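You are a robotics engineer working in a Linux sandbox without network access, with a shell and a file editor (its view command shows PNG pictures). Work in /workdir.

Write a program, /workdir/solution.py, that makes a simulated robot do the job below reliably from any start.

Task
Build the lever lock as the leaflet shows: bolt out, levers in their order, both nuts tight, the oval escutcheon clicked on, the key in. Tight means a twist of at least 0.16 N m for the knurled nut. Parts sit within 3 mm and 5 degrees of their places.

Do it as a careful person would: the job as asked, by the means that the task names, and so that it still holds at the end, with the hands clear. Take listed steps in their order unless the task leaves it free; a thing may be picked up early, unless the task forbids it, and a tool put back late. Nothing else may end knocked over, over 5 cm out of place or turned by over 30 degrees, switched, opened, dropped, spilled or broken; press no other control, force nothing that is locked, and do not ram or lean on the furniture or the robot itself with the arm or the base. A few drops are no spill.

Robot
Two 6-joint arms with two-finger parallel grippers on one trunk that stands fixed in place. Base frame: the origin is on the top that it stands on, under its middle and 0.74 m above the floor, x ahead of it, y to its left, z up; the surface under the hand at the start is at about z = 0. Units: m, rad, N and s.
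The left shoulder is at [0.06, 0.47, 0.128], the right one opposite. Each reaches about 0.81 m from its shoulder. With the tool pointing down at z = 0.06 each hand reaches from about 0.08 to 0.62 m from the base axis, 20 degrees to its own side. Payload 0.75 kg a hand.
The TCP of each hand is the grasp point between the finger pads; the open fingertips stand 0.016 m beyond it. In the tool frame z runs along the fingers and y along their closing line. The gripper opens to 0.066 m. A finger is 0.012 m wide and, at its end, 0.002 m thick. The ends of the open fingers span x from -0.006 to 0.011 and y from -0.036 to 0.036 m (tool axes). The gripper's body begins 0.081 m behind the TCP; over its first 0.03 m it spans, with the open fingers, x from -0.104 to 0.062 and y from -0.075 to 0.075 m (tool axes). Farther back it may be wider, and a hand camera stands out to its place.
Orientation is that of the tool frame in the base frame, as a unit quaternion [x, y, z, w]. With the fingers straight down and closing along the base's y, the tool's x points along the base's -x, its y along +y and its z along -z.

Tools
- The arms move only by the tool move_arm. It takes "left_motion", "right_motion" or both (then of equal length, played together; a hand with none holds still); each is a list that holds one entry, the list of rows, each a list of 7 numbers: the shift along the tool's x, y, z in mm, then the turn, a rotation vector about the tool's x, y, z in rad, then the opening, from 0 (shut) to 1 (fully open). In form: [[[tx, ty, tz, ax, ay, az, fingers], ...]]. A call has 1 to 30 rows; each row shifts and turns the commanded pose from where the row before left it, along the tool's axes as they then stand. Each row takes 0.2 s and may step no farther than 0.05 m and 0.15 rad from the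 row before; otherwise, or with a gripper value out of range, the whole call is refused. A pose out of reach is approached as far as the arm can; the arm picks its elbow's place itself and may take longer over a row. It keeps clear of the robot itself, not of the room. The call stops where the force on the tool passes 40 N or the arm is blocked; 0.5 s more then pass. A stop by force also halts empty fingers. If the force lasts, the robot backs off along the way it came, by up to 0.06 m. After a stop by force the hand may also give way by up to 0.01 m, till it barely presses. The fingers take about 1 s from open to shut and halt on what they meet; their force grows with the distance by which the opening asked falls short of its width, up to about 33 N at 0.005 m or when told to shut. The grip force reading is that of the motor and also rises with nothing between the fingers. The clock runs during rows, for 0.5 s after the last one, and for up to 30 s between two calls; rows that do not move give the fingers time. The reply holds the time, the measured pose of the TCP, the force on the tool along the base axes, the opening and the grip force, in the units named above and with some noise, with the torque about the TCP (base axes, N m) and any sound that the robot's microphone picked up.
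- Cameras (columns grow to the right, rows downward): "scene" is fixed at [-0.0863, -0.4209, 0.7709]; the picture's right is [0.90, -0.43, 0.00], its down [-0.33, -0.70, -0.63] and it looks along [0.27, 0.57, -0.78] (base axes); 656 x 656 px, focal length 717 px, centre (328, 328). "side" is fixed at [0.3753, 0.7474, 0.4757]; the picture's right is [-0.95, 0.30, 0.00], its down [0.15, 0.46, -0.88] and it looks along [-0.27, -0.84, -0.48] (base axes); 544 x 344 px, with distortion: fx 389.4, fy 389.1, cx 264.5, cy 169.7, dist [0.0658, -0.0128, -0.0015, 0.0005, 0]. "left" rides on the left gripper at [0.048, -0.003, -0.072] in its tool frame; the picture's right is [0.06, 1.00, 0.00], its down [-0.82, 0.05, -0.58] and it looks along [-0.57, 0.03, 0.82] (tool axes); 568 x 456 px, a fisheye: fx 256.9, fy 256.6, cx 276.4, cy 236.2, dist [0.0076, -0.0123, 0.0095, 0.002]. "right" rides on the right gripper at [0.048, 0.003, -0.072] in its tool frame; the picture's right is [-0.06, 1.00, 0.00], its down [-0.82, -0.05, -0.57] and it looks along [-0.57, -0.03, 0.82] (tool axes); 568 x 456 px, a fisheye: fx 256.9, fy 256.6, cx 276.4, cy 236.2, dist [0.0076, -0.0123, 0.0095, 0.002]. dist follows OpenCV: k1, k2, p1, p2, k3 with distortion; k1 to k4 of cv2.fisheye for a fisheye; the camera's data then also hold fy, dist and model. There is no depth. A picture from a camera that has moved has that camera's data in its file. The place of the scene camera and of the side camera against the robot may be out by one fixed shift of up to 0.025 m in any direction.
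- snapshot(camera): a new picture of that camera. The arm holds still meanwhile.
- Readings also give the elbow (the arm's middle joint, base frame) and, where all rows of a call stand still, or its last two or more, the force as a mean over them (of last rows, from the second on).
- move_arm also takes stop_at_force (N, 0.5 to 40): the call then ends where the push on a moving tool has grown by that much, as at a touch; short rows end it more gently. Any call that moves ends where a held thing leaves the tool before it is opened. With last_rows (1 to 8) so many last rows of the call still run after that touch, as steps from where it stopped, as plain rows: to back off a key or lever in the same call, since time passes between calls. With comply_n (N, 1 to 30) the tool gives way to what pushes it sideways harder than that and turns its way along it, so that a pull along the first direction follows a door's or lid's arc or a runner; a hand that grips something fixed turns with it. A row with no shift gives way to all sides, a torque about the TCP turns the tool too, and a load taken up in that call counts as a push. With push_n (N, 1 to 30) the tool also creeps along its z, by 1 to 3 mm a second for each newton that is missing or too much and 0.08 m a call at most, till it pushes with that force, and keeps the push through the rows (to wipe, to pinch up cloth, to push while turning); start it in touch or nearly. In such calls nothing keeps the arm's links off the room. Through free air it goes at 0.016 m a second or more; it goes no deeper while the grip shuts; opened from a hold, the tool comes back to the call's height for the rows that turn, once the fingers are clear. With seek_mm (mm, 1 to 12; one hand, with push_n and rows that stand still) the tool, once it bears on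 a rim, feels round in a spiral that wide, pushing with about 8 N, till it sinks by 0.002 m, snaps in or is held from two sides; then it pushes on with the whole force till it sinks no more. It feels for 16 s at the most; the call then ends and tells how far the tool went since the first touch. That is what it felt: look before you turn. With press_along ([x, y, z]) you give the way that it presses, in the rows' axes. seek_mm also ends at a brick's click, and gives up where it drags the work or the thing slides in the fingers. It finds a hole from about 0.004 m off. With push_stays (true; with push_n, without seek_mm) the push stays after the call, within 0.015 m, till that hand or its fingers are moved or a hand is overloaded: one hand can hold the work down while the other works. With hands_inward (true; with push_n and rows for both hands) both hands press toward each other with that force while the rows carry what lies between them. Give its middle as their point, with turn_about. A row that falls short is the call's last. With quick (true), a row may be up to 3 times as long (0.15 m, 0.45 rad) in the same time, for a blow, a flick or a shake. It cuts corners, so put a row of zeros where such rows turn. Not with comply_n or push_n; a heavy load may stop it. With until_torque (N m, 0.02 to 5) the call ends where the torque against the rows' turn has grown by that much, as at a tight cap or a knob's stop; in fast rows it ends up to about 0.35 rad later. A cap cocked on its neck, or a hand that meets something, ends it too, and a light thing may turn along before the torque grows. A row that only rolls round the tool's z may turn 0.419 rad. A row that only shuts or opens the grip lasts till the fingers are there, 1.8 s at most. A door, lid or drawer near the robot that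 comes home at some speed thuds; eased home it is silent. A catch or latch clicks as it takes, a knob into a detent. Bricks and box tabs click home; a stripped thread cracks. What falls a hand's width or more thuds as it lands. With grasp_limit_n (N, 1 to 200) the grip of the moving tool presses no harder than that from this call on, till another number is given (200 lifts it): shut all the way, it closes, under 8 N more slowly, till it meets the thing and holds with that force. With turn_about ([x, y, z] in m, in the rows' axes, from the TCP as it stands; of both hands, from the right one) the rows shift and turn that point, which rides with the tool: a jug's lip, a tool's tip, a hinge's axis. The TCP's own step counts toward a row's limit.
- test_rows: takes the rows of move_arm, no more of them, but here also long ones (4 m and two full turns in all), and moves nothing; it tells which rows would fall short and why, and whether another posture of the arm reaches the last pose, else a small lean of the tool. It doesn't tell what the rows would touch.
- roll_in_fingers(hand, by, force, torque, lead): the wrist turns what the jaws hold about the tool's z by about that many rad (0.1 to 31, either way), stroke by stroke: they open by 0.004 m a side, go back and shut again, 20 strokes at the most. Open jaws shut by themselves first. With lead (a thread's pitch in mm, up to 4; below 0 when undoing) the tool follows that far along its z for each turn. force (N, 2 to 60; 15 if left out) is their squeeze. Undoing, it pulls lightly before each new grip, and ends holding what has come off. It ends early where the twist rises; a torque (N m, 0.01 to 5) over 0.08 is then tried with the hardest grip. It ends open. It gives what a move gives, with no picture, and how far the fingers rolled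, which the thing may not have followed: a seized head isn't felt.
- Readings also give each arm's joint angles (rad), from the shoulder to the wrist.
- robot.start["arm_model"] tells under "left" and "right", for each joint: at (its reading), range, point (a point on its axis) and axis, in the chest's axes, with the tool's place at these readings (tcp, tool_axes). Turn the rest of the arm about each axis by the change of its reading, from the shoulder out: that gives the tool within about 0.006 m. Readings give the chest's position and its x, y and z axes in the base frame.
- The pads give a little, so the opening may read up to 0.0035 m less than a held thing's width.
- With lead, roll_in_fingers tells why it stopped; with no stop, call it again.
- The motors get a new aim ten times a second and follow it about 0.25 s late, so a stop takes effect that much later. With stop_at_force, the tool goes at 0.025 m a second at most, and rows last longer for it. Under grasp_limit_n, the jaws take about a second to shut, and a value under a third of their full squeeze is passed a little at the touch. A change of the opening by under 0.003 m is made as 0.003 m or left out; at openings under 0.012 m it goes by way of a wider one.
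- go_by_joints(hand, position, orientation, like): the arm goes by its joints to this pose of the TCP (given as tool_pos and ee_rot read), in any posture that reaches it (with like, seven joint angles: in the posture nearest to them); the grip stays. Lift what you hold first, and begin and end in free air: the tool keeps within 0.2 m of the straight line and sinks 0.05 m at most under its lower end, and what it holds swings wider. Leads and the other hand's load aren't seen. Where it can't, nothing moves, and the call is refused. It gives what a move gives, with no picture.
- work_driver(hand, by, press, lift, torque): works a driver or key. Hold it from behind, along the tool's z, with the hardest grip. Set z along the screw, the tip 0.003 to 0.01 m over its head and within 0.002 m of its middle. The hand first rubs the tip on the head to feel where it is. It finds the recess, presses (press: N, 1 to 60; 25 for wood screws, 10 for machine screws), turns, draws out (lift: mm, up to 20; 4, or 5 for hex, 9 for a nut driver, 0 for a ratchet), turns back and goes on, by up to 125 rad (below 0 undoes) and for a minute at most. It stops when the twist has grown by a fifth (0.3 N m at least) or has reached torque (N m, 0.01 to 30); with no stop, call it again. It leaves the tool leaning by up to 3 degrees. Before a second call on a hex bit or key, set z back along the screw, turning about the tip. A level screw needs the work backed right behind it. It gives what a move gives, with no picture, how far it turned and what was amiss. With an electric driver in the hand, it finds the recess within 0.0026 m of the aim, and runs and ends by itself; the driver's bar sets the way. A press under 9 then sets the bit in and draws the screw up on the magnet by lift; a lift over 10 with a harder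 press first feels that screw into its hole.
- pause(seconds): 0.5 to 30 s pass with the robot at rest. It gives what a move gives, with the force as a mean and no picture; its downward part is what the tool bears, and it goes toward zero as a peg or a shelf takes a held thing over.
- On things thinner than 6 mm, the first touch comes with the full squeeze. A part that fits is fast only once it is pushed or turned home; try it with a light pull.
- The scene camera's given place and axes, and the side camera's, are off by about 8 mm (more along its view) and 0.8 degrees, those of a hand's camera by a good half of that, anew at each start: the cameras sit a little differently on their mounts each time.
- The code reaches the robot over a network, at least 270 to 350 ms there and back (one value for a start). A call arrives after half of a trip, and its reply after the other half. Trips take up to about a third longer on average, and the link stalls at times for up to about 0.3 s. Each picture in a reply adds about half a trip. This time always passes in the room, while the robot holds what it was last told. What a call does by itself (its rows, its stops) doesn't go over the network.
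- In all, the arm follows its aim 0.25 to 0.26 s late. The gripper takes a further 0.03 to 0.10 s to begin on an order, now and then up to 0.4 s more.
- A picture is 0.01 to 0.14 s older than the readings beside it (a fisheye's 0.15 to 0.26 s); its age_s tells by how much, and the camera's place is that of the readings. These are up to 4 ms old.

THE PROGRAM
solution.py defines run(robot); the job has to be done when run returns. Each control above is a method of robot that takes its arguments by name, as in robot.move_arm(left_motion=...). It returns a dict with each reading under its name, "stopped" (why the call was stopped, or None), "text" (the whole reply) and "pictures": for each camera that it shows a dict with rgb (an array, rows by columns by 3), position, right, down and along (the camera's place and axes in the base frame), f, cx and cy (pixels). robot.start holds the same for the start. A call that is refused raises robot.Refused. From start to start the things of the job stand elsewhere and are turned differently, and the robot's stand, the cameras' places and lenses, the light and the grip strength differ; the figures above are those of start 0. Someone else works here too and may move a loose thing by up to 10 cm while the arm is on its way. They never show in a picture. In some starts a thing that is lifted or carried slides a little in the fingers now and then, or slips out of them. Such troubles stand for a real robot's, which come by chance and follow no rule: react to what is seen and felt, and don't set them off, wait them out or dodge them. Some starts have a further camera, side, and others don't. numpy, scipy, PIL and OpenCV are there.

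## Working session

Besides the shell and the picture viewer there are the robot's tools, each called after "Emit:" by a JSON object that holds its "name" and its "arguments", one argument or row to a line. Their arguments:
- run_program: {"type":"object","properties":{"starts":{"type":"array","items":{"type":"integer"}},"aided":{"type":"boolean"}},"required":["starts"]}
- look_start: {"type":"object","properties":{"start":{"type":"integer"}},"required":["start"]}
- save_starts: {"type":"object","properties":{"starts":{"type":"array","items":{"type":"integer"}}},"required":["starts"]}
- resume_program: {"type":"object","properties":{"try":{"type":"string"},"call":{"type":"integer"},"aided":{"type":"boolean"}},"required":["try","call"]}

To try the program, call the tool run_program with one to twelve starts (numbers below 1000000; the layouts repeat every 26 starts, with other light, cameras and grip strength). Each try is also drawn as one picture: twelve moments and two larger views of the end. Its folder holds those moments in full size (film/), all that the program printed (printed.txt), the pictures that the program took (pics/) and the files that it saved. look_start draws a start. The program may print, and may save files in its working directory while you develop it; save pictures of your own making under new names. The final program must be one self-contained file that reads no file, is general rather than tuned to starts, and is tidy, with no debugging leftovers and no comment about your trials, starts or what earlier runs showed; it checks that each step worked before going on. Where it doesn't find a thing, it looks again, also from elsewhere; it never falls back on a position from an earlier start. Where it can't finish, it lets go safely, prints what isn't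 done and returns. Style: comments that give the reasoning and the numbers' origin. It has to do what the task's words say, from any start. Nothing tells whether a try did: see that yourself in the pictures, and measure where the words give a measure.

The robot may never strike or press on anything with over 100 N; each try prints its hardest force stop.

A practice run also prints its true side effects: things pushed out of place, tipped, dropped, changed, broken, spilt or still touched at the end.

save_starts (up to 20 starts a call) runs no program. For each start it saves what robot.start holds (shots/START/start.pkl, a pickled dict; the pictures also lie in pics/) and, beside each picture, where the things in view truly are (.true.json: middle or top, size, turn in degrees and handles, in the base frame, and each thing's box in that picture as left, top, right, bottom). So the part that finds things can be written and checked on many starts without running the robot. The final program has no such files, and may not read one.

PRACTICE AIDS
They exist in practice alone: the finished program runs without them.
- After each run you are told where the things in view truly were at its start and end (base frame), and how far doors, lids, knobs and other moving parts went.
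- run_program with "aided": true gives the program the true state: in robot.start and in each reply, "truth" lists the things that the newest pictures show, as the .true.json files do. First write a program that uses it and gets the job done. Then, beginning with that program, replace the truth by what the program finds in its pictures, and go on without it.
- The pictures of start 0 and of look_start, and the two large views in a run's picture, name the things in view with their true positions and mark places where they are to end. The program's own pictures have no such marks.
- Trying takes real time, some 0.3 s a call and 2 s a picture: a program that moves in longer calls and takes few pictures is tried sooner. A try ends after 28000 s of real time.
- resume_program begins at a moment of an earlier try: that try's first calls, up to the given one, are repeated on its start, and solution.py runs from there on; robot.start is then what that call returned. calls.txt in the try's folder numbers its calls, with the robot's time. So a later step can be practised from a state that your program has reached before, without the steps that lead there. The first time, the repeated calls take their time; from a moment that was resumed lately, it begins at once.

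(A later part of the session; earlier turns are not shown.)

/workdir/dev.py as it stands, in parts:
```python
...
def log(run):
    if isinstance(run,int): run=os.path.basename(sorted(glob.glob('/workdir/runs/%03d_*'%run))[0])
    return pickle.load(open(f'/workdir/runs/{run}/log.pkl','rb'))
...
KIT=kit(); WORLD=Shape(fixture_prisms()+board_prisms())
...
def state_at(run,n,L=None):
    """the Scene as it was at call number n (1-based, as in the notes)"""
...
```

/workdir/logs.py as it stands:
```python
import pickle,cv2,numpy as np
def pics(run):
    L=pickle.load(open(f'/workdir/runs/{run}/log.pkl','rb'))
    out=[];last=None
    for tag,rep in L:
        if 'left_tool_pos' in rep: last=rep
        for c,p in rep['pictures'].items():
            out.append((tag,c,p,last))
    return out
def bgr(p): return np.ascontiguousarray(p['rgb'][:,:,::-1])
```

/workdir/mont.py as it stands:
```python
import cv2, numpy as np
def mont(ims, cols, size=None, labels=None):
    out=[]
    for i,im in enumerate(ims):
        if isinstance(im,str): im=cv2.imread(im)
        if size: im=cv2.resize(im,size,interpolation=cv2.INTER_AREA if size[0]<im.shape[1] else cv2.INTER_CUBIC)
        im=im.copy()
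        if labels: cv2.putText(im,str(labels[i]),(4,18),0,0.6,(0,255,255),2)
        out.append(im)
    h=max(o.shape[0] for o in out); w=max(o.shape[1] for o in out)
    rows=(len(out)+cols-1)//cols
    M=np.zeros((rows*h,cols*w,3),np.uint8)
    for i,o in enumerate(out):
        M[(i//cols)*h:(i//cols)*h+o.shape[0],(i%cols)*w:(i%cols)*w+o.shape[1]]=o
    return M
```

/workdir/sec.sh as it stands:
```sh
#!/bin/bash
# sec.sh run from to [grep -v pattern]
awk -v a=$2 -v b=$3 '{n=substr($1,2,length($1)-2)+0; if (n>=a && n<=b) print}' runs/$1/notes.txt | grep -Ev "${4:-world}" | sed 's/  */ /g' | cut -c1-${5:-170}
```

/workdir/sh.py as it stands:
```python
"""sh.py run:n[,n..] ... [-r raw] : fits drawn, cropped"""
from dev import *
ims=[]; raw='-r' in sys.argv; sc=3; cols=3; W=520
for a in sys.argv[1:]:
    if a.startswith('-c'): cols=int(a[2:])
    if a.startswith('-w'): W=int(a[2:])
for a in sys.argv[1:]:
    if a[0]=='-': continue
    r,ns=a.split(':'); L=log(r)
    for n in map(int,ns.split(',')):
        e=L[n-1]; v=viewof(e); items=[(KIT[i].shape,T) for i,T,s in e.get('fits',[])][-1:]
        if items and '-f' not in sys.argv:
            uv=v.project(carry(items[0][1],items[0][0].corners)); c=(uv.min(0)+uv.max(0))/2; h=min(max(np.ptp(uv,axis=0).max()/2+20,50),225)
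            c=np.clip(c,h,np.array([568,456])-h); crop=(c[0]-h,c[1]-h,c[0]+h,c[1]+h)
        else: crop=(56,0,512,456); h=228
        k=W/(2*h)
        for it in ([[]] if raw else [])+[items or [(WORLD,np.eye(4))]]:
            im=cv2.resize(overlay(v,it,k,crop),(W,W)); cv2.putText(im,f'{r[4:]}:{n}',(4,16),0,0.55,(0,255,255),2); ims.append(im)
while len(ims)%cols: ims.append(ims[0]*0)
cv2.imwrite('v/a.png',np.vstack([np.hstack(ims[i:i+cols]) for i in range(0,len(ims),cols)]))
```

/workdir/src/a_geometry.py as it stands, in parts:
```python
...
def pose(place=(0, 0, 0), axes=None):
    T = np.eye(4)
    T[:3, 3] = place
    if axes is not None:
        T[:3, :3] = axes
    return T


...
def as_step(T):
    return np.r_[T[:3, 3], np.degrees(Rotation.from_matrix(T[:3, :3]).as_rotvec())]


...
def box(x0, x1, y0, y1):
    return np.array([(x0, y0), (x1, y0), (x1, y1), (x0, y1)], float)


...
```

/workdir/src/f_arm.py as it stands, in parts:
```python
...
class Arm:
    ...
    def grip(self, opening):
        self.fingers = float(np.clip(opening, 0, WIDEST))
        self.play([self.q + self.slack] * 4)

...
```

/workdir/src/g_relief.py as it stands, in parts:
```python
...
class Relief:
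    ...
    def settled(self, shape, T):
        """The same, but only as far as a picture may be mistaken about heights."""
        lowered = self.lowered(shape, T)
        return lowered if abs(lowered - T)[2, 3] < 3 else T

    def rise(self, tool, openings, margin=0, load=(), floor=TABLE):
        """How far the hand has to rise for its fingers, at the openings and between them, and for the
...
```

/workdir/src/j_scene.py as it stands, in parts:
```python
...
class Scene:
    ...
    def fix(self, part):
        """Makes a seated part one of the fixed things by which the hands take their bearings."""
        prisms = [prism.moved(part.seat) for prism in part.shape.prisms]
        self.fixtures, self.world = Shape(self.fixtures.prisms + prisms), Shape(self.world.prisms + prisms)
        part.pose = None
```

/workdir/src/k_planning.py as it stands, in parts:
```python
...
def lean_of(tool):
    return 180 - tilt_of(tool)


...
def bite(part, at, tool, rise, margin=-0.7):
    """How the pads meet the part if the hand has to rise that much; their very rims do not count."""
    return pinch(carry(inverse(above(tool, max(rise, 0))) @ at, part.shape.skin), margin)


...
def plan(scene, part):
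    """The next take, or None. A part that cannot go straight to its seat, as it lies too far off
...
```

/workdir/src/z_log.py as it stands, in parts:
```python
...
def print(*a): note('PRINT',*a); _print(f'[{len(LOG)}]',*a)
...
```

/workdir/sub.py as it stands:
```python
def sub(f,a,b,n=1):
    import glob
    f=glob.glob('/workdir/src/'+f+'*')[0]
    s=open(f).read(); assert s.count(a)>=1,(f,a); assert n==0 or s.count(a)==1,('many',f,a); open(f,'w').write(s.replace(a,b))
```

```bash
cd /workdir; for s in 155 163 179; do a=$(grep "===== green" runs/027_start$s/notes.txt | cut -d] -f1 | tr -d [); ./sec.sh 027_start$s $a $((a+22)) 'world|put_away' 170 | head -32; echo; done; a=$(grep "===== green" runs/026_start138/notes.txt | cut -d] -f1 | tr -d [); ./sec.sh 026_start138 $a $((a+12)) 'world|put_away' 170 | head -22
```

```text
[260] track black lever 0.71 n189 d [-0.13 -0.11 -0.03 -0.38 -0.1 -0.36] | err [ 0.5 -0.1 0.5] yaw -0.4 tilt 0.4/0
[260] ===== green lever 1049 s
[260] take left 19.3 lean 20 [ 0.7 -5.41 13.42 -116.4 -116.4 -20.53] 38 None 0.2s
[260] -- pick
[262] move 221.6 miss [ 0.57 -1.26 1.69] 1.11deg F [-0.4, -0.3, 0.8] open 37.8
[263] track green lever 0.95 n191 d [-0.2 -0.05 0.43 -0.18 -0.16 -0.17] | err [ 0.1 0.9 -0.1] yaw -0.0 tilt 0.2/0
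[263] rating 1.19
[264] move 34.3 miss [-0.42 1.13 -0.25] 0.17deg F [-0.7, 0.3, -0.3] open 37.8
[265] track green lever 0.94 n190 d [ 0.02 0.11 0.39 -0.46 -0.15 0.02] | err [0.1 1. 0.1] yaw -0.0 tilt 0.5/0
[266] move 11.6 miss [ 0.22 0.63 -0.35] 0.32deg F [-0.1, -0.1, 0.2] open 37.8
[267] grip 0 -> 17.8 32.9
[268] STOPPED move_arm stopped in row 4 (left hand): the held thing left the tool; the commanded pose is now the measured one
[268] move 20.0 miss [ -1.54 0.56 -13.3 ] 0.33deg F [0.2, 0.3, -1.9] open 0.0
[268] PRINT Trouble: the left hand was stopped
[269] grip 4.0 -> 4.0 0.1
[270] move 39.9 miss [ 0.52 0.84 -1.71] 0.04deg F [-0.7, -0.1, -1.3] open 4.0
[270] -- find
[271] move 16.8 miss [-1.41 -0.09 1.3 ] 0.48deg F [-1.1, 0.2, 0.0] open 66.0
[272] examine green lever at [-83. 240. 3.] 1 [(-0.17, 98), (-0.26, 179), (-0.27, 0), (-0.29, 82)] | err [ 11.2 -26.7 18.1] yaw 3.8 tilt 98.0/26
[272] inspect green lever False [-83. 253. 1.4] y-0 t0
[273] move 92.3 miss [-0.21 -0.66 -1.79] 0.36deg F [0.2, 0.2, -1.1] open 66.0
[275] move 11.4 miss [-1.11 0. -0.6 ] 0.39deg F [-1.1, 0.9, -0.3] open 66.0
[278] move 14.4 miss [-0.42 -0.18 -0.33] 0.29deg F [-0.5, -0.2, 0.2] open 66.0
[279] examine green lever at [-84. 290. 6.] 3 [(0.97, 26), (0.96, 26), (0.96, 26), (0.96, 26)] | err [0.3 0. 1.8] yaw 0.1 tilt 26.4/26
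[279] search green lever [-84.7 299. 5.8] y-3 t26
[281] move 97.9 miss [ 0.53 -0.16 0.22] 0.37deg F [0.2, -0.3, -0.3] open 66.0
[282] examine green lever at [-85. 288. 13.] 1 [(0.82, 27), (0.77, 26), (0.77, 26), (0.77, 26)] | err [0.3 0.1 1.9] yaw 0.3 tilt 27.1/26
[282] inspect green lever True [-84.7 299.1 5.9] y-3 t27
[282] take None
[282] PRINT Trouble: no way to take the green lever

[264] track black lever 0.79 n190 d [-0.11 0.27 0.1 -0.36 0.45 -0.03] | err [-0.6 0.3 0.7] yaw -0.0 tilt 0.6/0
[264] ===== green lever 1103 s
[264] take left 20.4 lean 20 [ 0.7 -5.41 13.48 -116.4 -116.4 -20.53] 38 None 0.2s
[264] -- pick
[266] move 217.3 miss [ 0.79 -1.98 0.94] 1.36deg F [-0.5, -0.2, 0.6] open 37.8
[267] track green lever 0.95 n192 d [ 0.01 -0.51 1.4 -0.2 -0.13 -0.27] | err [-0.7 1.5 0.8] yaw -0.1 tilt 0.2/0
[267] rating 1.18
[268] move 32.4 miss [-0.97 0.81 0.48] 0.28deg F [1.1, -0.6, 0.0] open 37.8
[269] track green lever 0.94 n191 d [ 0.08 -0.11 0.2 -0.11 -0.13 -0. ] | err [-0.6 1.4 1. ] yaw -0.1 tilt 0.2/0
[270] move 12.8 miss [ 0.5 -0.13 -0. ] 0.43deg F [-1.1, -0.8, -0.7] open 37.8
[271] grip 0 -> 0.0 24.9
[271] PRINT Trouble: the grip missed the green lever
[272] grip 4.0 -> 4.0 0.0
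[273] move 45.6 miss [-1.06 0.61 -1.63] 0.25deg F [0.7, -0.5, -0.1] open 4.0
[273] -- find
[274] move 25.0 miss [-0.13 -0.1 0.97] 0.48deg F [0.3, 0.8, 0.0] open 65.5
[275] examine green lever at [-80. 239. 3.] 1 [(1.08, 0), (1.08, 0), (1.07, 3), (1.07, 1)] | err [-1. 1.6 0.9] yaw -0.4 tilt 0.3/0
[275] inspect green lever True [-81. 269.6 11.9] y-0 t0
[275] take left 21.7 lean 40 [ 0.7 -8.77 10.05 -104.09 -104.09 -37.89] 38 None 0.2s
[275] -- pick
[276] move 10.2 miss [ 1.58 -0.82 0.12] 0.54deg F [0.1, 0.6, -0.1] open 37.6
[277] track green lever 0.94 n186 d [ 0.26 -0.21 0.95 -0.4 -0.01 0.06] | err [-0.7 1.4 1. ] yaw -0.3 tilt 0.4/0
[277] rating 1.17
[278] move 32.0 miss [-1.15 0.67 1.37] 0.23deg F [-0.5, -0.3, -0.5] open 37.6
[279] track green lever 0.93 n183 d [-0.04 -0. 0.04 -0.24 0.01 -0.09] | err [-0.7 1.4 1. ] yaw -0.4 tilt 0.2/0
[280] move 13.5 miss [-0.31 0.75 0.03] 0.24deg F [-0.4, 0.8, 0.8] open 37.6
[281] grip 0 -> 17.8 31.2
[282] move 20.0 miss [-0.5 -0.81 -5.71] 0.44deg F [0.7, 0.4, -15.8] open 17.8
[283] hand green lever 0.23 n161 d [-0.73 0.04 -0.19 0.11 1.05 -0.18] seat [-97.32 269.3 7.94 -2.14 -0.08 -1.03] | err [ 2.8 -51.7 16.2] yaw -1.0 tilt 2.1/33
[283] -- lead_in
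[284] STOPPED move_arm stopped in row 5 (left hand): the held thing left the tool; the commanded pose is now the measured one
[284] move 287.2 miss [-81.78 235.19 -6.32] 1.75deg F [-1.0, 2.5, 0.0] open 0.0

[337] track black lever 0.69 n193 d [-0.22 -0.22 -0.28 0.09 0.53 -0.08] | err [-0.7 0.8 0.5] yaw -0.1 tilt 0.5/0
[337] ===== green lever 1448 s
[337] take left 18.7 lean 10 [ 0.7 -3.36 14.86 -122.05 -122.05 -10.68] 38 None 0.2s
[337] -- pick
[339] move 217.7 miss [ 1.02 -1.04 1.72] 1.11deg F [-0.2, -0.7, -0.1] open 37.8
[340] track green lever 0.92 n192 d [-0.14 -0.46 0.47 -0.15 -0.39 -0.26] | err [-0.9 1.7 -0.2] yaw -0.0 tilt 0.4/0
[340] rating 1.01
[341] move 33.5 miss [-0.71 0.63 0.17] 0.17deg F [0.2, -0.1, 1.0] open 37.8
[342] track green lever 0.91 n191 d [-0.08 0.23 0.32 -0.3 -0.29 0.04] | err [-1.1 1.9 -0. ] yaw 0.0 tilt 0.4/0
[343] move 11.9 miss [ 0.92 -0.85 -0.53] 0.13deg F [0.4, 0.7, -0.6] open 37.8
[344] move 1.4 miss [ 0.51 -1.14 -0.05] 0.27deg F [0.2, -0.7, -0.3] open 37.8
[345] move 1.3 miss [ 0.21 -0.73 0.55] 0.33deg F [-0.2, 1.2, 0.7] open 37.8
[346] grip 0 -> 0.0 23.4
[346] PRINT Trouble: the grip missed the green lever
[347] grip 4.0 -> 4.0 0.1
[348] move 44.9 miss [-0.25 1.01 -0.57] 0.13deg F [0.2, 0.2, -0.2] open 4.0
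[348] -- find
[349] move 11.7 miss [ 0.23 1.24 -0.73] 0.43deg F [0.4, 1.7, -0.4] open 65.6
[350] examine green lever at [-82. 239. 3.] 1 [(-0.25, 27), (-0.28, 17), (-0.29, 82), (-0.3, 0)] | err [ 3.2 -36.2 11.5] yaw 9.9 tilt 27.2/26
[352] move 44.6 miss [ 0.07 -3.34 1.07] 0.38deg F [0.9, -1.0, 0.3] open 65.6
[353] examine green lever at [-82. 239. 3.] 2 [(-0.1, 82), (-0.26, 179), (-0.27, 0), (-0.29, 24)] | err [ 9. -19.3 32.5] yaw -72.9 tilt 82.6/26
[353] inspect green lever False [-82.1 251.8 1.3] y0 t0
[354] move 103.1 miss [-0.01 1.31 -0.62] 0.47deg F [0.0, -0.7, -0.4] open 65.6
[357] move 10.9 miss [-0.78 -0.24 -0.58] 0.84deg F [-0.6, -2.1, 0.0] open 65.6

[283] track black lever 0.76 n191 d [-0.07 0.41 -0.22 0.16 -0.16 0.22] | err [-0.7 0.4 0.6] yaw 0.2 tilt 0.2/0
[283] ===== green lever 1714 s
[283] take left 20.5 lean 20 [ 0.7 -5.41 13.01 -116.4 -116.4 -20.53] 38 None 0.4s
[283] -- pick
[285] move 219.0 miss [ 1.01 -0.53 1.27] 0.99deg F [1.1, -0.8, 0.8] open 37.7
[286] track green lever 0.95 n191 d [-0.37 -2.04 -0.21 -0.63 -0.12 -0.21] | err [-1. -0.1 -0.5] yaw -0.1 tilt 0.6/0
[286] rating 1.17
[287] move 34.8 miss [-0.06 0.99 0.63] 0.46deg F [-0.2, -0.3, -1.6] open 37.7
[288] track green lever 0.94 n190 d [-0.06 1.66 0.97 -0.43 -0.22 -0.02] | err [-1. 1.6 0.3] yaw -0.1 tilt 0.5/0
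[289] move 12.4 miss [-1.22 0.37 0.21] 0.52deg F [-0.2, 1.0, -0.6] open 37.7
[290] move 1.3 miss [ 1.45 -1.99 0.91] 0.84deg F [0.6, -1.4, 0.2] open 37.7
[291] move 2.6 miss [-0.99 2.33 -1.51] 0.69deg F [0.1, -0.7, -2.0] open 37.7
[292] move 2.9 miss [ 0.7 -1.37 0.48] 0.46deg F [-1.4, -0.6, -0.1] open 37.7
[293] move 1.6 miss [0.15 0.13 0.14] 0.18deg F [0.3, -1.2, -0.5] open 37.7
[294] grip 0 -> 21.1 32.8
[295] move 20.0 miss [ 0.24 -0.16 0.28] 0.11deg F [0.7, -1.2, 0.0] open 21.1
```

```bash
cd /workdir; for r in runs/02[4567]_*; do awk -v r=$(basename $r) '/===== green/{f=1} f&&/take /&&!t{t=$0} f&&/track/{k=$0} f&&/grip 0/{split(t,a,"lean");split(k,b,"err"); print r,substr(a[2],1,34),substr(b[2],1,18),m,$5; exit} f&&/move/{split($0,c,"miss");m=substr(c[2],1,21)}' $r/notes.txt; done | sed 's/  */ /g'; grep -n "def lever" -A32 src/e_parts.py; grep -n "def board_prisms" -A22 src/e_parts.py; grep -n "def levelled" -A12 src/e_parts.py; python3 sh.py 027_start163:269,275 027_start155:265,272 -f -c4 -w400
```

```text
024_start100 0 [ 0.7 -1.15 12.5 127.28 12 [-1. 0.7 -0.2] [-0.61 0.44 -1.16] 21.4
024_start103 [ 1.2 -0.6 1.6] [ 0.42 -0.06 -0.04] 39.1
024_start84 10 [ 0.7 -3.36 11.76 -122. [-1. -0.1 0. ] [ 0.25 -0.41 -0.08] 20.7
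024_start87 30 [ 0.7 -7.23 9.18 -110. [-0.7 0.4 0.7] [-0.9 0.1 0.73] 20.9
024_start89 10 [ 0.7 -3.36 11.76 -122. [-1.4 1. -0.2] [ 0.28 -0.38 0.35] 20.9
024_start90 20 [ 0.7 -5.41 10.64 -116. [-0.7 1.2 1. ] [-0.28 0.06 -0.56] 20.7
024_start91 10 [ 0.7 -3.36 11.76 -122. [-0.8 0.9 0.3] [-0.9 0.39 0.03] 21.2
024_start95 30 [ 0.7 -1.77 12.33 -110. [-0.3 -1.2 1.1] [ 0.09 0.24 -1.04] 20.9
024_start96 30 [ 0.7 -1.77 12.33 -110. [-0.5 -1. 0.8] [-0.08 -0.66 -0.38] 21.1
026_start130 10 [ 0.7 2.84 15.44 -122. [-0.6 0.5 0.9] [ 0.84 -0.81 -1.2 ] 20.8
026_start131 10 [ 0.7 2.84 14.55 -122. [-0.4 0.5 0.9] [ 0.11 -0.01 -0.7 ] 21.1
026_start138 20 [ 0.7 -5.41 13.01 -116. [-1. 1.6 0.3] [0.15 0.13 0.14] 0.1 21.1
026_start141 0 [ 0.7 -1.15 14.49 127.28 12 [-0.9 0.7 0.1] [-0.27 -0.2 0.44] 21.0
026_start142 20 [ 0.7 -5.41 13.39 -116. [-0.5 1.3 1.1] [ 0.21 -0.57 -0.28] 18.2
026_start143 10 [ 0.7 -3.36 13.27 -122. [-0.4 0. -0.4] [-0.09 -0.09 0.01] 20.9
026_start147 30 [ 0.7 -1.77 15.12 -110. [ 0.5 -0.5 0.4] [-0.04 0.36 -0.73] 17.7
026_start148 30 [ 0.7 -1.77 14.49 -110. [-0.3 -0.7 1. ] [ 0.15 -0.18 0.04] 0.0
027_start155 20 [ 0.7 -5.41 13.42 -116. [0.1 1. 0.1] yaw [ 0.22 0.63 -0.35] 17.8
027_start161 20 [ 0.7 -5.41 13.79 -116. [0.4 0.5 0.7] yaw [-0.63 0.42 -0.68] 17.7
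027_start163 20 [ 0.7 -5.41 13.48 -116. [-0.6 1.4 1. ] [ 0.5 -0.13 -0. ] 0.0
027_start165 30 [ 0.7 -7.23 11.14 -110. [-0.5 -0.2 1.5] [ 0.3 -0.27 0.77] 0.0
027_start173 30 [ 0.7 -1.77 15.3 -110. [ 0.6 -0.1 1. ] [-0.2 -0.19 1.2 ] 17.3
027_start179 10 [ 0.7 -3.36 14.86 -122. [-1.1 1.9 -0. ] [ 0.21 -0.73 0.55] 0.0
174:def lever(colour, level, belly, slot):
175-    """The levers differ in how far their belly stands out and in where the gate's slot is."""
176-    outline = [(14, 20), (14, 61), (-12, 61), (-belly, 56), (2.9 - belly, 42), (-belly, 28), (-12, 20),
177-               (-9.1, -4), (-4, -9), (4, -9), (10, -4)]
178-    gate = [(side * x + (slot if x < 2 else 0), y) for side in (1, -1) for x, y in
179-            [(4.3, 33.1), (4.3, 38.8), (1.6, 38.8), (1.6, 45.1), (4.3, 45.1), (4.3, 51)][::side]]
180-    shape = Shape([Prism(outline, 0, LEVER, [oval(0, 0, 3.3), gate], rims="f")],
181-                  [((14, 27.8, z), (-belly, 27.8, z), out) for z, out in ((LEVER, Z), (0, -Z))], 1.5)
182-    height = FLOOR + PLATE + level * LEVER
183-    # The fingers have the most room in the case at its head. Near its shoulder, though, an arm
184-    # can only get at the other end. It may drop the last bit once it is on the bolt's stump.
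185-    places = [((14 - belly) / 2, 57.5, 14 + belly, 0), (0.7, 2, 22, 7), ((14 - belly) / 2, 28, 14 + belly, 2)]
186-    grips = [Grip((x, y, -0.5), X, width, 4, SOME_PITCH[1:-1], cost=cost, clear=-1.2) for x, y, width, cost in places[:2]]
187-    grips += [Grip((x, y, 1.2), X, width, 4, ANY_PITCH, False, cost=cost / 2, clear=-1.2) for x, y, width, cost in places]
188-    return Part(colour + " lever", shape, colour, shift(*PIVOT, height), grips, PIVOT_TOP - height, min(26 - height, 10),
189-                (0, 13, LEVER), falls=[turn(X, 180)], perches=[turn(Y, 90), turn(Y, -90)],
190-                brinks=[brink(X, (0, -9, 0)), brink(-X, (0, 61, 0))])
191-
192-
193-def cap():
194-    a = np.radians(np.linspace(-140, 140, 17))
195-    keyhole = np.vstack([3.1 * np.c_[np.cos(a), np.sin(a)], [(-2.6, 1.85), (-14.8, 1.85), (-14.8, -1.85), (-2.6, -1.85)]])
196-    holes = [oval(*stud, 2.9) for stud in STUDS] + [oval(*PIVOT, 3.7), box(18.6, 25.5, -1.9, 17.9)]
197-    shape = Shape([Prism(rounded_box(-50, 50, -62, 62, 3), 0, CAP, holes, rims="t"),
198-                   Prism(oval(*BOSS, 31.4, 18.9, 32), CAP, 13, [keyhole + KEYHOLE]),
199-                   Prism(oval(*BOSS, 31.4, 18.9, 32), 13, 15, [oval(*BOSS, 29, 17.2, 32)], rims="t")])
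200-    part = Part("cap", shape, "steel", shift(z=RIM), [Grip((*BOSS, 8), Y, 40, 3)], STUD_TOP - RIM, 1, (0, 0, CAP))
201-    # Its holes would be mistaken for the tops of the pins that stand through them.
202-    part.cover = Shape([Prism(rounded_box(-50, 50, -62, 62, 3), 0, 14)])
203-    return part
204-
205-
206-def nut(stud):
46:def board_prisms():
47-    """The board, two pegs, and the stands of the escutcheon and of the levers."""
48-    stands = [block + (x, y) for block in (box(-8, 10.5, 5, 15), box(-12, 12, 51.5, 59.5))
49-              for x in (69, -6, -81) for y in (120, 225)] + [box(-113.5, -99.3, -155, -115)]
50-    return [Prism(box(*BOARD), TABLE, 0, rims="tb", sparse=3), *(Prism(block, 0, 10, rims="") for block in stands),
51-            *(Prism(oval(x, -262, 2, corners=8), 0, 7, rims="") for x in (14, 75))]
52-
53-
54-class Grip:
55-    """The pads close along `axis` on a part that is `width` wide there, their tips 3 mm beyond
56-    `centre`. The hand may pitch about that axis, and stay up to `give` mm higher to keep
57-    clear. A grip that is not `final` only serves to turn the part over or to move it; one
58-    with a `cost` is a second choice. The tips keep `clear` mm off the ground; for a thin part
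59-    that is below zero, and they come down on the ground lightly."""
60-
61-    def __init__(self, centre, axis, width, give, pitches=(0,), final=True, pad=PAD, cost=0, clear=0.7):
62-        self.width, self.give, self.final, self.cost, self.clear = width, give, final, cost, clear
63-        across = turn(Z, 90 * axis[0]) @ turn(X, 90 * axis[2]) @ turn(Y, 90 * axis[2])
64-        self.holds = [pose(centre) @ turn(axis, pitch) @ across @ turn(Z, yaw) @ DOWN @ shift(-pad, 0, 3 - TIP)
65-                      for pitch in pitches for yaw in (0, 180)]
66-
67-
68-ANY_PITCH, SOME_PITCH = np.arange(-180, 180, 7.5), np.arange(-50, 51, 10)
111:    def levelled(self, T):
112-        """That pose; if it is within 4 degrees of lying flat, it is made to lie quite flat."""
113-        left, middle = self.nearest_rest(T), pose(carry(T, self.shape.middle))
114-        return middle @ turn(np.cross(left[:3, 2], Z), tilt_of(left)) @ inverse(middle) @ T if tilt_of(left) < 4 else T
115-
116-    def apart(self, A, B):
117-        """How far two poses of it differ: (mm, degrees)."""
118-        middle = pose(self.shape.middle)
119-        return min((gap(A @ alike @ middle, B @ middle) for alike in self.alike), key=lambda both: both[1])
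120-
121-    def is_seated(self, T, pinned):
122-        """Whether that pose is down in its place; if not `pinned`, to within a few mm."""
123-        aside, high, askew = (1.8, 1.5, 4) if pinned else (6, 4, 12)
```

View /workdir/v/a.png

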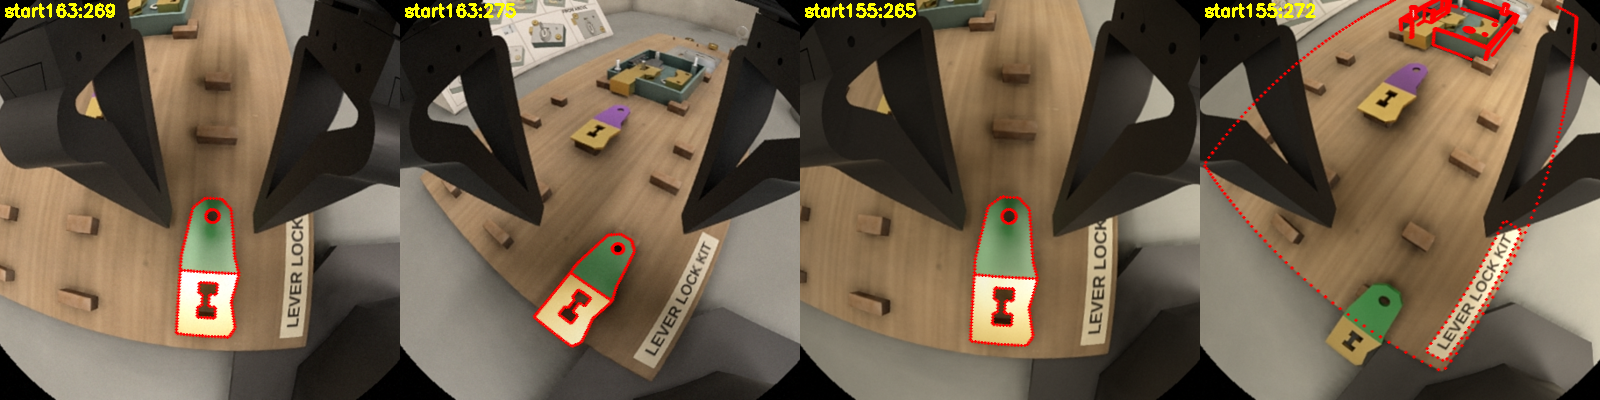

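```bash
cd /workdir; diff old/src_024/g_relief.py src/g_relief.py | head -30; diff <(sed -n '/^def takes/,/^def seating/p' old/src_024/k_planning.py) <(sed -n '/^def takes/,/^def seating/p' src/k_planning.py); diff <(sed -n '/^def pick/,/^def withdraw/p' old/src_024/m_handling.py) <(sed -n '/^def pick/,/^def withdraw/p' src/m_handling.py); diff <(sed -n '/^def lever/,/^def cap/p' old/src_024/e_parts.py) <(sed -n '/^def lever/,/^def cap/p' src/e_parts.py); sed -n 1,75p src/d_fingers.py; grep -n "def pinch" -A22 src/d_fingers.py
```

```text
41,42c41,43
<         """How far the hand has to rise for its fingers, at all the openings, and for the points
<         of its load to be just clear of what is within `margin` of them. The body stays 4 mm up."""
---
>         """How far the hand has to rise for its fingers, at the openings and between them, and for the
>         points of its load to be just clear of what is within `margin` of them. The body stays 4 mm up."""
>         openings = np.linspace(min(openings), max(openings), int(np.ptp(openings) / (5 + 2 * margin) + 1.99))
79a81,93
>     return None
> 
> 
> def way_out(arm, relief, load):
>     """For a hand that has come close to something tall: joint angles up and straight away from it."""
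>     raised, openings = shift(z=max(75 - arm.tool[2, 3], 0)) @ arm.tool, (arm.opening, arm.fingers)
>     up = arm.line(raised)
>     if up and relief.rise(raised, openings, 9, load) > 0:
>         for margin, yaw in itertools.product((30, 20, 9), range(0, 360, 30)):
>             aside = pose(30 * turn(Z, yaw)[:3, 0]) @ raised
>             away = relief.rise(aside, openings, margin, load) < 0 and arm.line(aside, up[-1])
>             if away:
>                 return up + away
7c7
<     # A round part is taken with level pads; of its turns, every second one is enough.
---
>     # Round parts and thin ones are taken with level pads. Of a round one's turns, every second will do.
14c14
<                 if lean_of(tool) > STEEPEST or abs(tool[2, 1]) > (0.14 if is_round else 0.6):
---
>                 if lean_of(tool) > STEEPEST or abs(tool[2, 1]) > (0.14 if is_round or grip.clear < 0 else 0.6):
18,19c18,20
<                     rise = max(relief.rise(tool, openings, 1) + grip.clear, 0)
<                     if rise <= grip.give:
---
>                     touch = relief.rise(tool, openings, 1)
>                     rise = max(touch + grip.clear, 0)
>                     if rise <= grip.give and (grip.clear > 0 or bite(part, at, tool, touch)[0] > grip.width - 3):
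22,23c23
<                         cost += 1.5 * (relief.rise(tool, openings, 4) > 0)
<                         cost += 3 * sum(max(gap(tool, failed)) < 10 for failed in part.failures)
---
>                         cost += 1.5 * (relief.rise(tool, openings, 4) > 0) + wariness(part, tool)
18c18,20
<     arm.held, arm.width, arm.anchor_opening = part, take.grip.width, arm.opening
---
>     arm.held, arm.anchor_opening = part, arm.opening
>     # A rough grip's width is known only roughly. Far less than that, the pads may have the case's wall.
>     arm.width = take.grip.width + take.rough * np.clip(arm.opening + 1 - take.grip.width, -3, 3)
16c16,17
<                 (0, 13, LEVER), falls=[turn(X, 180)], brinks=[brink(X, (0, -9, 0)), brink(-X, (0, 61, 0))])
---
>                 (0, 13, LEVER), falls=[turn(X, 180)], perches=[turn(Y, 90), turn(Y, -90)],
>                 brinks=[brink(X, (0, -9, 0)), brink(-X, (0, 61, 0))])

# --------------------------------------------------------------------------------------
# The fingers, in the tool frame. Measured in hand pictures taken at several openings: each is
# a triangular frame whose inner face leans in by 1 in 10, so that the tips meet first.
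# --------------------------------------------------------------------------------------

TIP = 16.0                          # the tips stand this far beyond the TCP
PAD = 3.15                          # x of the middle of the 10 mm wide tips
WIDEST = 66.0


def on_finger(x, z, thickness=0.0):
    return (x, 0.1 * (TIP - z) + thickness, z)


def bulge(angles, thickness):
    return [on_finger(16.3 + 11.2 * np.cos(a), -49.7 + 11.2 * np.sin(a), thickness) for a in np.radians(angles)]


# The edges of a finger that its own camera sees against the background.
FINGER_EDGES = [[on_finger(-1.8, TIP), on_finger(8.1, TIP)],
                [on_finger(-1.8, TIP), on_finger(-25.1, -50)],
                [on_finger(8.1, TIP, 1.55), on_finger(17.84, -32, 18.46)],
                bulge(range(-20, 51, 10), 18.85),
                [on_finger(-15, -55.5), on_finger(16, -55.5)]]
# Convex pieces that make up a finger: the tip, the middle and the root.
FINGER_PIECES = [[on_finger(x, z, t) for z, xs, thick in sections for x in xs for t in (0, thick)] for sections in (
    [(TIP, (-1.8, 8.1), 1.6), (-36, (-20.2, 18.7), 19)],
    [(-36, (-20.2, 18.7), 19), (-42, (-22.3, 24.7), 19), (-47, (-24, 27.4), 19), (-54, (-26, 27.4), 19),
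     (-60, (-24, 21), 19)],
    [(-60, (-19, 19), 19), (-78, (-19, 19), 19)])]


def both_fingers(points, opening):
    return [np.asarray(points) * (1, side, 1) + (0, side * opening / 2, 0) for side in (1, -1)]


def finger_points():
    points = []
    for z in (16, 14, 12, 9, 6, 2, -3, -9, -16, -25, -36, -47, -60):
        back, thick = TIP - z, min(1.6 + 0.35 * (TIP - z), 19)
        for x in np.linspace(-1.8 - 0.35 * back, 8.1 + 0.2 * back + 8 * (z < -40), 5):
            points += [on_finger(x, z, t) for t in (0, thick / 2, thick)]
    return np.array(points)


FINGER = finger_points()
# The rest of the hand, as the other hand's camera shows it: the fingers' rail, the camera on
# its stalk, the block that stands out opposite to it, and the wrist.
BODY = np.vstack([grid(np.linspace(-32, 32, 6), np.linspace(-75, 75, 13), [-76, -112]),
                  grid([40, 52], [-8, 8], [-68]), grid([62], [-8, 8], [-78, -90]),
                  *(grid([x], [-24, -8, 8, 24], [z]) for x, z in
                    [(-46, -115), (-60, -108), (-75, -101), (-90, -96), (-104, -101), (-114, -124)]),
                  grid([-36, 0, 36], [-36, 0, 36], [-135, -170, -205, -240])])
# The robot keeps the fingers and this much of the body away from its own shoulder, whose two
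# round steps are (radius, height). These are the sizes at which test_rows begins to refuse a pose.
GUARDED = BODY[BODY[:, 0] > -80]
SHOULDER = [(114, 84), (90, 134)]


def pinch(points, margin):
    """How pads that are larger by the margin all round would shut on points in the tool frame: the
    opening then, the y of its middle, and the angle between their closing line and what they touch."""
    back = TIP + margin - points[:, 2]
    met = (back > 0) & (points[:, 0] > -1.8 - margin - 0.35 * back) & (points[:, 0] < 8.1 + margin + 0.2 * back)
    if not met.any():
        return 0, 0, 90
    outward = [side * points[met, 1] - 0.1 * back[met] for side in (1, -1)]
    (a, one), (b, other) = ((out.max(), points[met][out > out.max() - 0.3].mean(0)) for out in outward)
    return a + b, (a - b) / 2, np.degrees(np.arccos(min(unit(one - other)[1], 1)))


def along_all_edges(corners, steps=5):
    """Points on all lines between the corners: a fisheye bends a convex body's edges."""
    corners = np.asarray(corners, float)
61:def pinch(points, margin):
62-    """How pads that are larger by the margin all round would shut on points in the tool frame: the
63-    opening then, the y of its middle, and the angle between their closing line and what they touch."""
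64-    back = TIP + margin - points[:, 2]
65-    met = (back > 0) & (points[:, 0] > -1.8 - margin - 0.35 * back) & (points[:, 0] < 8.1 + margin + 0.2 * back)
66-    if not met.any():
67-        return 0, 0, 90
68-    outward = [side * points[met, 1] - 0.1 * back[met] for side in (1, -1)]
69-    (a, one), (b, other) = ((out.max(), points[met][out > out.max() - 0.3].mean(0)) for out in outward)
70-    return a + b, (a - b) / 2, np.degrees(np.arccos(min(unit(one - other)[1], 1)))
71-
72-
73-def along_all_edges(corners, steps=5):
74-    """Points on all lines between the corners: a fisheye bends a convex body's edges."""
75-    corners = np.asarray(corners, float)
76-    parts = np.linspace(0, 1, steps + 1)[:, None, None, None]
77-    return (corners * parts + corners[:, None] * (1 - parts)).reshape(-1, 3)
78-
79-
80-def blank_fingers(view, tool, opening, margin=2):
81-    """Marks what the fingers cover in a hand picture as not to be seen."""
82-    covered = np.zeros_like(view.free)
83-    for piece in FINGER_PIECES:
```

```bash
cd /workdir; cat > s55.py <<'E'
from dev import *
for r in ('027_start163','024_start90','024_start84','026_start131'):
    L=log(r); n=next(i for i,e in enumerate(L) if e['tag']=='green lever'); sc=state_at(r,n,L); p=sc.parts[7]
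    relief=sc.relief(p,planning=True); at=relief.settled(p.shape,p.pose); print(r,as_step(p.pose),at[2,3])
    g=p.grips[1]
    for hold in g.holds:
        tool=at@hold
        if abs(lean_of(tool)-20)<1 and hold[1,3]<0:
            print('  ',as_step(hold)[:3],[round(relief.rise(tool,(o,),1),1) for o in (20,21,22,23,26,32,38)], [round(relief.rise(tool,(o,),0),1) for o in (20,21,22)],bite(p,at,tool,0),bite(p,at,tool,3.7))
    t=plan(sc,p); print('  plan',as_step(t.hold),t.cost)
E
python3 s55.py; diff old/src_024/j_scene.py src/j_scene.py | head -40;  diff old/src_024/e_parts.py src/e_parts.py | head -60
```

```text
027_start163 [-81.4  226.01   9.28  -0.     0.     0.19] 9.282361453836812
   [ 0.7  -5.41 10.64] [np.float64(4.0), np.float64(4.0), np.float64(4.0), np.float64(3.2), np.float64(-4.3), np.float64(-4.3), np.float64(-4.3)] [np.float64(3.2), np.float64(3.2), np.float64(3.2)] (np.float64(21.79633371791483), np.float64(-0.014285714285719564), np.float64(0.0)) (np.float64(22.02185994690345), np.float64(-0.014285714285719564), np.float64(0.0))
  plan [   0.7    -5.41   13.48 -116.4  -116.4   -20.53] 20.426125171575173
024_start90 [-81.56 226.04   9.18  -0.     0.     0.06] 9.184388770164174
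   [ 0.7  -5.41 10.64] [np.float64(4.1), np.float64(4.1), np.float64(4.1), np.float64(3.3), np.float64(-4.2), np.float64(-4.2), np.float64(-4.2)] [np.float64(3.3), np.float64(3.3), np.float64(3.3)] (np.float64(21.796333717914827), np.float64(-0.014285714285719564), np.float64(0.0)) (np.float64(22.02185994690345), np.float64(-0.014285714285719564), np.float64(0.0))
  plan [   0.7    -5.41   13.57 -116.4  -116.4   -20.53] 20.456389883732207
024_start84 [-81.55 225.43  10.49  -0.     0.     0.1 ] 10.493687999832094
   [ 0.7  -5.41 10.64] [np.float64(2.0), np.float64(2.0), np.float64(2.0), np.float64(2.0), np.float64(-5.5), np.float64(-5.5), np.float64(-5.5)] [np.float64(2.0), np.float64(2.0), np.float64(2.0)] (np.float64(21.796333717914834), np.float64(-0.014285714285719564), np.float64(0.0)) (np.float64(22.021859946903454), np.float64(-0.014285714285719564), np.float64(0.0))
  plan [   0.7    -3.36   13.09 -122.05 -122.05  -10.68] 18.60437034131472
026_start131 [-81.53 225.6   10.13  -0.     0.     0.01] 10.12845732730426
   [ 0.7  -5.41 10.64] [np.float64(3.2), np.float64(3.2), np.float64(3.2), np.float64(2.3), np.float64(-5.1), np.float64(-5.1), np.float64(-5.1)] [np.float64(2.3), np.float64(2.3), np.float64(2.3)] (np.float64(21.796333717914806), np.float64(-0.014285714285720452), np.float64(0.0)) (np.float64(22.021859946903454), np.float64(-0.014285714285720452), np.float64(0.0))
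  plan [   0.7     2.84   14.55 -122.05  122.05   10.68] 18.503220864498562
10a11,14
> # Places on the board and the table where a part may be set down if nothing else lies there.
> STAGES = [(-5, -105), (-10, -150), (20, -200), (90, -150), (90, -90), (90, -20), (90, 40), (-95, -60), (-95, 0),
>           (-95, 60), (31, 190), (-44, 190), (60, -345), (-20, -345), (-175, 60), (60, 340)]
> 
13c17
<           *(((60, y), radius, height) for y in (470, -470) for radius, height in [(112, -4), (66, 70), (45, 170)])]
---
>           *(((60, y), radius, height) for y in (470, -470) for radius, height in [(126, -4), (66, 70), (45, 170)])]
27a32
>         self.stages = STAGES
71c76,80
<         path = route(arm, target, self.relief(arm.held), load)
---
>         relief = self.relief(arm.held)
>         path = route(arm, target, relief, load)
>         out = None if path else way_out(arm, relief, load)
>         if out and arm.follow(out, stride=10):
>             path = route(arm, target, relief, load)
48,50c48,51
<     return [Prism(box(*BOARD), TABLE, 0, rims="tb", sparse=3), Prism(oval(-106, -135, 10, 22), 0, 10, rims=""),
<             *(Prism(oval(x, -262, 2, corners=8), 0, 7, rims="") for x in (14, 75)),
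<             *(Prism(box(x - 6, x + 6, y - 4, y + 56), 0, 10, rims="") for x in (69, -6, -81) for y in (120, 225))]
---
>     stands = [block + (x, y) for block in (box(-8, 10.5, 5, 15), box(-12, 12, 51.5, 59.5))
>               for x in (69, -6, -81) for y in (120, 225)] + [box(-113.5, -99.3, -155, -115)]
>     return [Prism(box(*BOARD), TABLE, 0, rims="tb", sparse=3), *(Prism(block, 0, 10, rims="") for block in stands),
>             *(Prism(oval(x, -262, 2, corners=8), 0, 7, rims="") for x in (14, 75))]
74c75,76
<     such ways, which only a fall brings about. From its `brinks` it topples over upright."""
---
>     such ways, which only a fall brings about; so do `perches`, on a narrow edge, in which it is
>     never set down. From its `brinks` it topples over upright."""
76c78,79
<     def __init__(self, name, shape, colour, seat, grips, entry, drop, mark=None, alike=(), rests=(), falls=(), brinks=()):
---
>     def __init__(self, name, shape, colour, seat, grips, entry, drop, mark=None, alike=(),
>                  rests=(), falls=(), perches=(), brinks=()):
81c84
<         self.falls, self.brinks = list(falls), list(brinks)
---
>         self.falls, self.perches, self.brinks = list(falls), list(perches), list(brinks)
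94a98,101
>     @property
>     def stances(self):
>         return self.rests + self.perches * self.upset
> 
102c109
<         return min((T @ alike @ inverse(rest) for rest in self.rests for alike in self.alike), key=tilt_of)
---
>         return min((T @ alike @ inverse(rest) for rest in self.stances for alike in self.alike), key=tilt_of)
182c189,190
<                 (0, 13, LEVER), falls=[turn(X, 180)], brinks=[brink(X, (0, -9, 0)), brink(-X, (0, 61, 0))])
---
>                 (0, 13, LEVER), falls=[turn(X, 180)], perches=[turn(Y, 90), turn(Y, -90)],
>                 brinks=[brink(X, (0, -9, 0)), brink(-X, (0, 61, 0))])
226c234
<     grip = Grip((0, 0, 70), X, 28, 5, ANY_PITCH)
---
>     grip = Grip((0, 0, 70), X, 28, 5, ANY_PITCH, clear=-1.2)
231c239
<                 rests=[turn(X, 90), turn(X, -90)])
---
>                 rests=[turn(X, 90), turn(X, -90)], perches=[turn(Y, -90), turn(Y, 81)])
```

```bash
cd /workdir; python3 - <<'E'
from sub import sub
sub('e_','''    """The board, two pegs, and the stands of the escutcheon and of the levers."""
    stands = [block + (x, y) for block in (box(-8, 10.5, 5, 15), box(-12, 12, 51.5, 59.5))''','''    """The board, two pegs, and the stands of the escutcheon and of the levers. A lever's stands
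    are given 3 mm narrower on each side, as the pads stop at the lever, which overhangs them."""
    stands = [block + (x, y) for block in (box(-5, 7, 5, 15), box(-9, 9.5, 51.5, 59.5))''')
E
cat > s56.py <<'E'
from dev import *
for r in sys.argv[1:]:
    L=log(r); out=[]
    for i in (3,4,5,6,7,8,9,12):
        name=KIT[i].name; n=next(k for k,e in enumerate(L) if e['tag']==name); sc=state_at(r,n,L); p=sc.parts[i]
        if i>9: sc.fix(sc.parts[9])
        t=plan(sc,p); up=min(np.linalg.norm((h-t.hold)[:3,3])+np.abs((h-t.hold)[:3,:3]).sum()*50 for h in t.grip.holds)
        tool=p.pose@t.alike@t.hold; rel=sc.relief(p)
        out.append(f"{name[:3]} up{up:.1f} l{lean_of(tool):.0f} r{rel.rise(tool,(t.grip.width-2,t.opening)):.1f}")
    print(r,', '.join(out),flush=True)
E
python3 s56.py 027_start163 027_start179 026_start147 > /tmp/a.txt & python3 s56.py 027_start155 026_start148 026_start141; wait; cat /tmp/a.txt; ./sec.sh 027_start179 1086 1140 'world|put_away|move |grip ' 190; python3 sh.py 027_start179:1093,1108,1125 -r -c6 -w280
```

```text
027_start155 red up0.0 l0 r-6.8, whi up0.0 l0 r-6.2, blu up0.0 l0 r-6.5, bla up0.0 l0 r-6.7, gre up0.0 l20 r-4.3, pur up0.0 l0 r-6.6, cap up0.0 l0 r-5.0, esc up0.0 l0 r-8.0
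026_start148 red up0.0 l0 r-6.8, whi up0.0 l0 r-6.7, blu up0.0 l0 r-6.6, bla up0.0 l0 r-6.7, gre up0.0 l30 r-4.2, pur up0.0 l0 r-6.8, cap up0.0 l0 r-5.0, esc up0.0 l0 r-8.0
026_start141 red up0.0 l0 r-7.0, whi up0.0 l0 r-6.4, blu up0.0 l20 r-5.0, bla up0.0 l0 r-6.8, gre up0.0 l10 r-6.0, pur up0.0 l0 r-6.4, cap up0.0 l0 r-5.0, esc up0.0 l0 r-8.0
027_start163 red up0.0 l0 r-6.8, whi up0.0 l0 r-6.1, blu up0.0 l0 r-6.2, bla up0.0 l0 r-6.8, gre up0.0 l20 r-4.3, pur up0.0 l0 r-6.1, cap up0.0 l0 r-5.0, esc up0.0 l0 r-8.0
027_start179 red up0.0 l0 r-7.0, whi up0.0 l0 r-6.1, blu up0.0 l20 r-5.1, bla up0.0 l0 r-7.1, gre up0.0 l10 r-4.8, pur up0.0 l0 r-6.5, cap up0.0 l0 r-5.0, esc up0.0 l0 r-4.0
026_start147 red up0.0 l0 r-6.9, whi up0.0 l0 r-6.1, blu up0.0 l0 r-5.9, bla up0.0 l0 r-6.7, gre up0.0 l30 r-3.5, pur up0.0 l0 r-6.2, cap up0.0 l0 r-5.0, esc up0.0 l0 r-8.0
[1086] HEARD snap
[1086] push 22 [-16.92 4.65 55.26] [1.72, -3.86, 16.88]
[1088] -- check_seat
[1089] track escutcheon 0.58 n121 d [-0.08 0.38 -2.03 -0.9 -0.07 -0.2 ] | err [-0.4 -0.5 -2.3] yaw 179.8 tilt 0.9/0
[1089] ===== key 5002 s
[1089] take left 12.4 lean 30 [ 0. 3.77 82.83 110.4 110.4 -29.58] 44 None 0.3s
[1089] -- pick
[1091] track key 0.38 n127 d [ 1.36 -3.28 -1.14 -1.1 -1.55 1.41] | err [-1.5 -2.3 -1.5] yaw -0.3 tilt 1.9/2
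[1091] rating 0.49
[1093] track key 0.25 n138 d [-0.19 0.26 0.3 -0.14 -0.68 0.4 ] | err [-2.2 -1.9 -1.2] yaw 0.1 tilt 0.7/2
[1093] PRINT Trouble: the key is not where it was
[1094] -- find
[1098] examine key at [ -79. -252. 58.] 1 [(0.54, 1), (0.51, 0), (0.37, 9), (0.21, 89)] | err [-2.1 -2.2 -1.5] yaw -1.5 tilt 1.9/2
[1103] examine key at [ -79. -252. 58.] 2 [(0.61, 2), (0.28, 0), (0.1, 9), (0.02, 9)] | err [-0.3 -0.8 -0. ] yaw -2.0 tilt 2.3/2
[1103] inspect key True [ -77.3 -250.8 42. ] y-2 t0
[1103] take left 15.0 lean 45 [ 0. 6.97 81.42 100.84 100.84 -41.77] 44 None 0.2s
[1103] -- pick
[1108] track key 0.26 n144 d [ 0.39 -0.51 -0.79 0.06 -1.82 -0.15] | err [-1.3 -1.3 -0.8] yaw -2.1 tilt 1.8/2
[1108] PRINT Trouble: the key is not where it was
[1109] -- find
[1112] examine key at [ -77. -251. 60.] 1 [(0.58, 3), (0.42, 0), (0.26, 9), (0.16, 78)] | err [-0.3 -0.7 -0.9] yaw -0.4 tilt 3.9/2
[1117] examine key at [ -77. -251. 60.] 2 [(0.61, 3), (0.58, 2), (0.12, 68), (0.07, 60)] | err [-0.3 -0.6 0. ] yaw -1.3 tilt 3.4/2
[1117] inspect key True [ -77.3 -250.6 42. ] y-1 t0
[1117] take left 15.4 lean 30 [ 0. 3.77 82.83 110.4 110.4 -29.58] 44 None 0.2s
[1117] -- pick
[1122] track key 0.32 n137 d [ 0.23 -1.1 -0.3 -0.6 -1.53 -0.11] | err [-1.2 -1.3 -0.3] yaw -1.5 tilt 1.6/2
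[1122] rating 0.27
[1125] track key 0.25 n148 d [ 0.64 -0.83 2. 0.21 0.08 -0.6 ] | err [-0.5 -2.3 1.7] yaw -2.1 tilt 0.2/2
[1125] PRINT Trouble: the key is not where it was
[1126] -- find
[1130] examine key at [ -78. -251. 60.] 1 [(0.45, 1), (0.31, 0), (0.29, 117), (0.23, 91)] | err [-1.5 -0.7 -1.6] yaw 0.1 tilt 1.2/2
[1135] examine key at [ -78. -251. 60.] 2 [(0.5, 3), (0.46, 2), (0.04, 68), (0.02, 89)] | err [-0.2 -0.7 0. ] yaw -1.5 tilt 3.4/2
[1135] inspect key False [ -78.2 -251.3 41.7] y-1 t0
```

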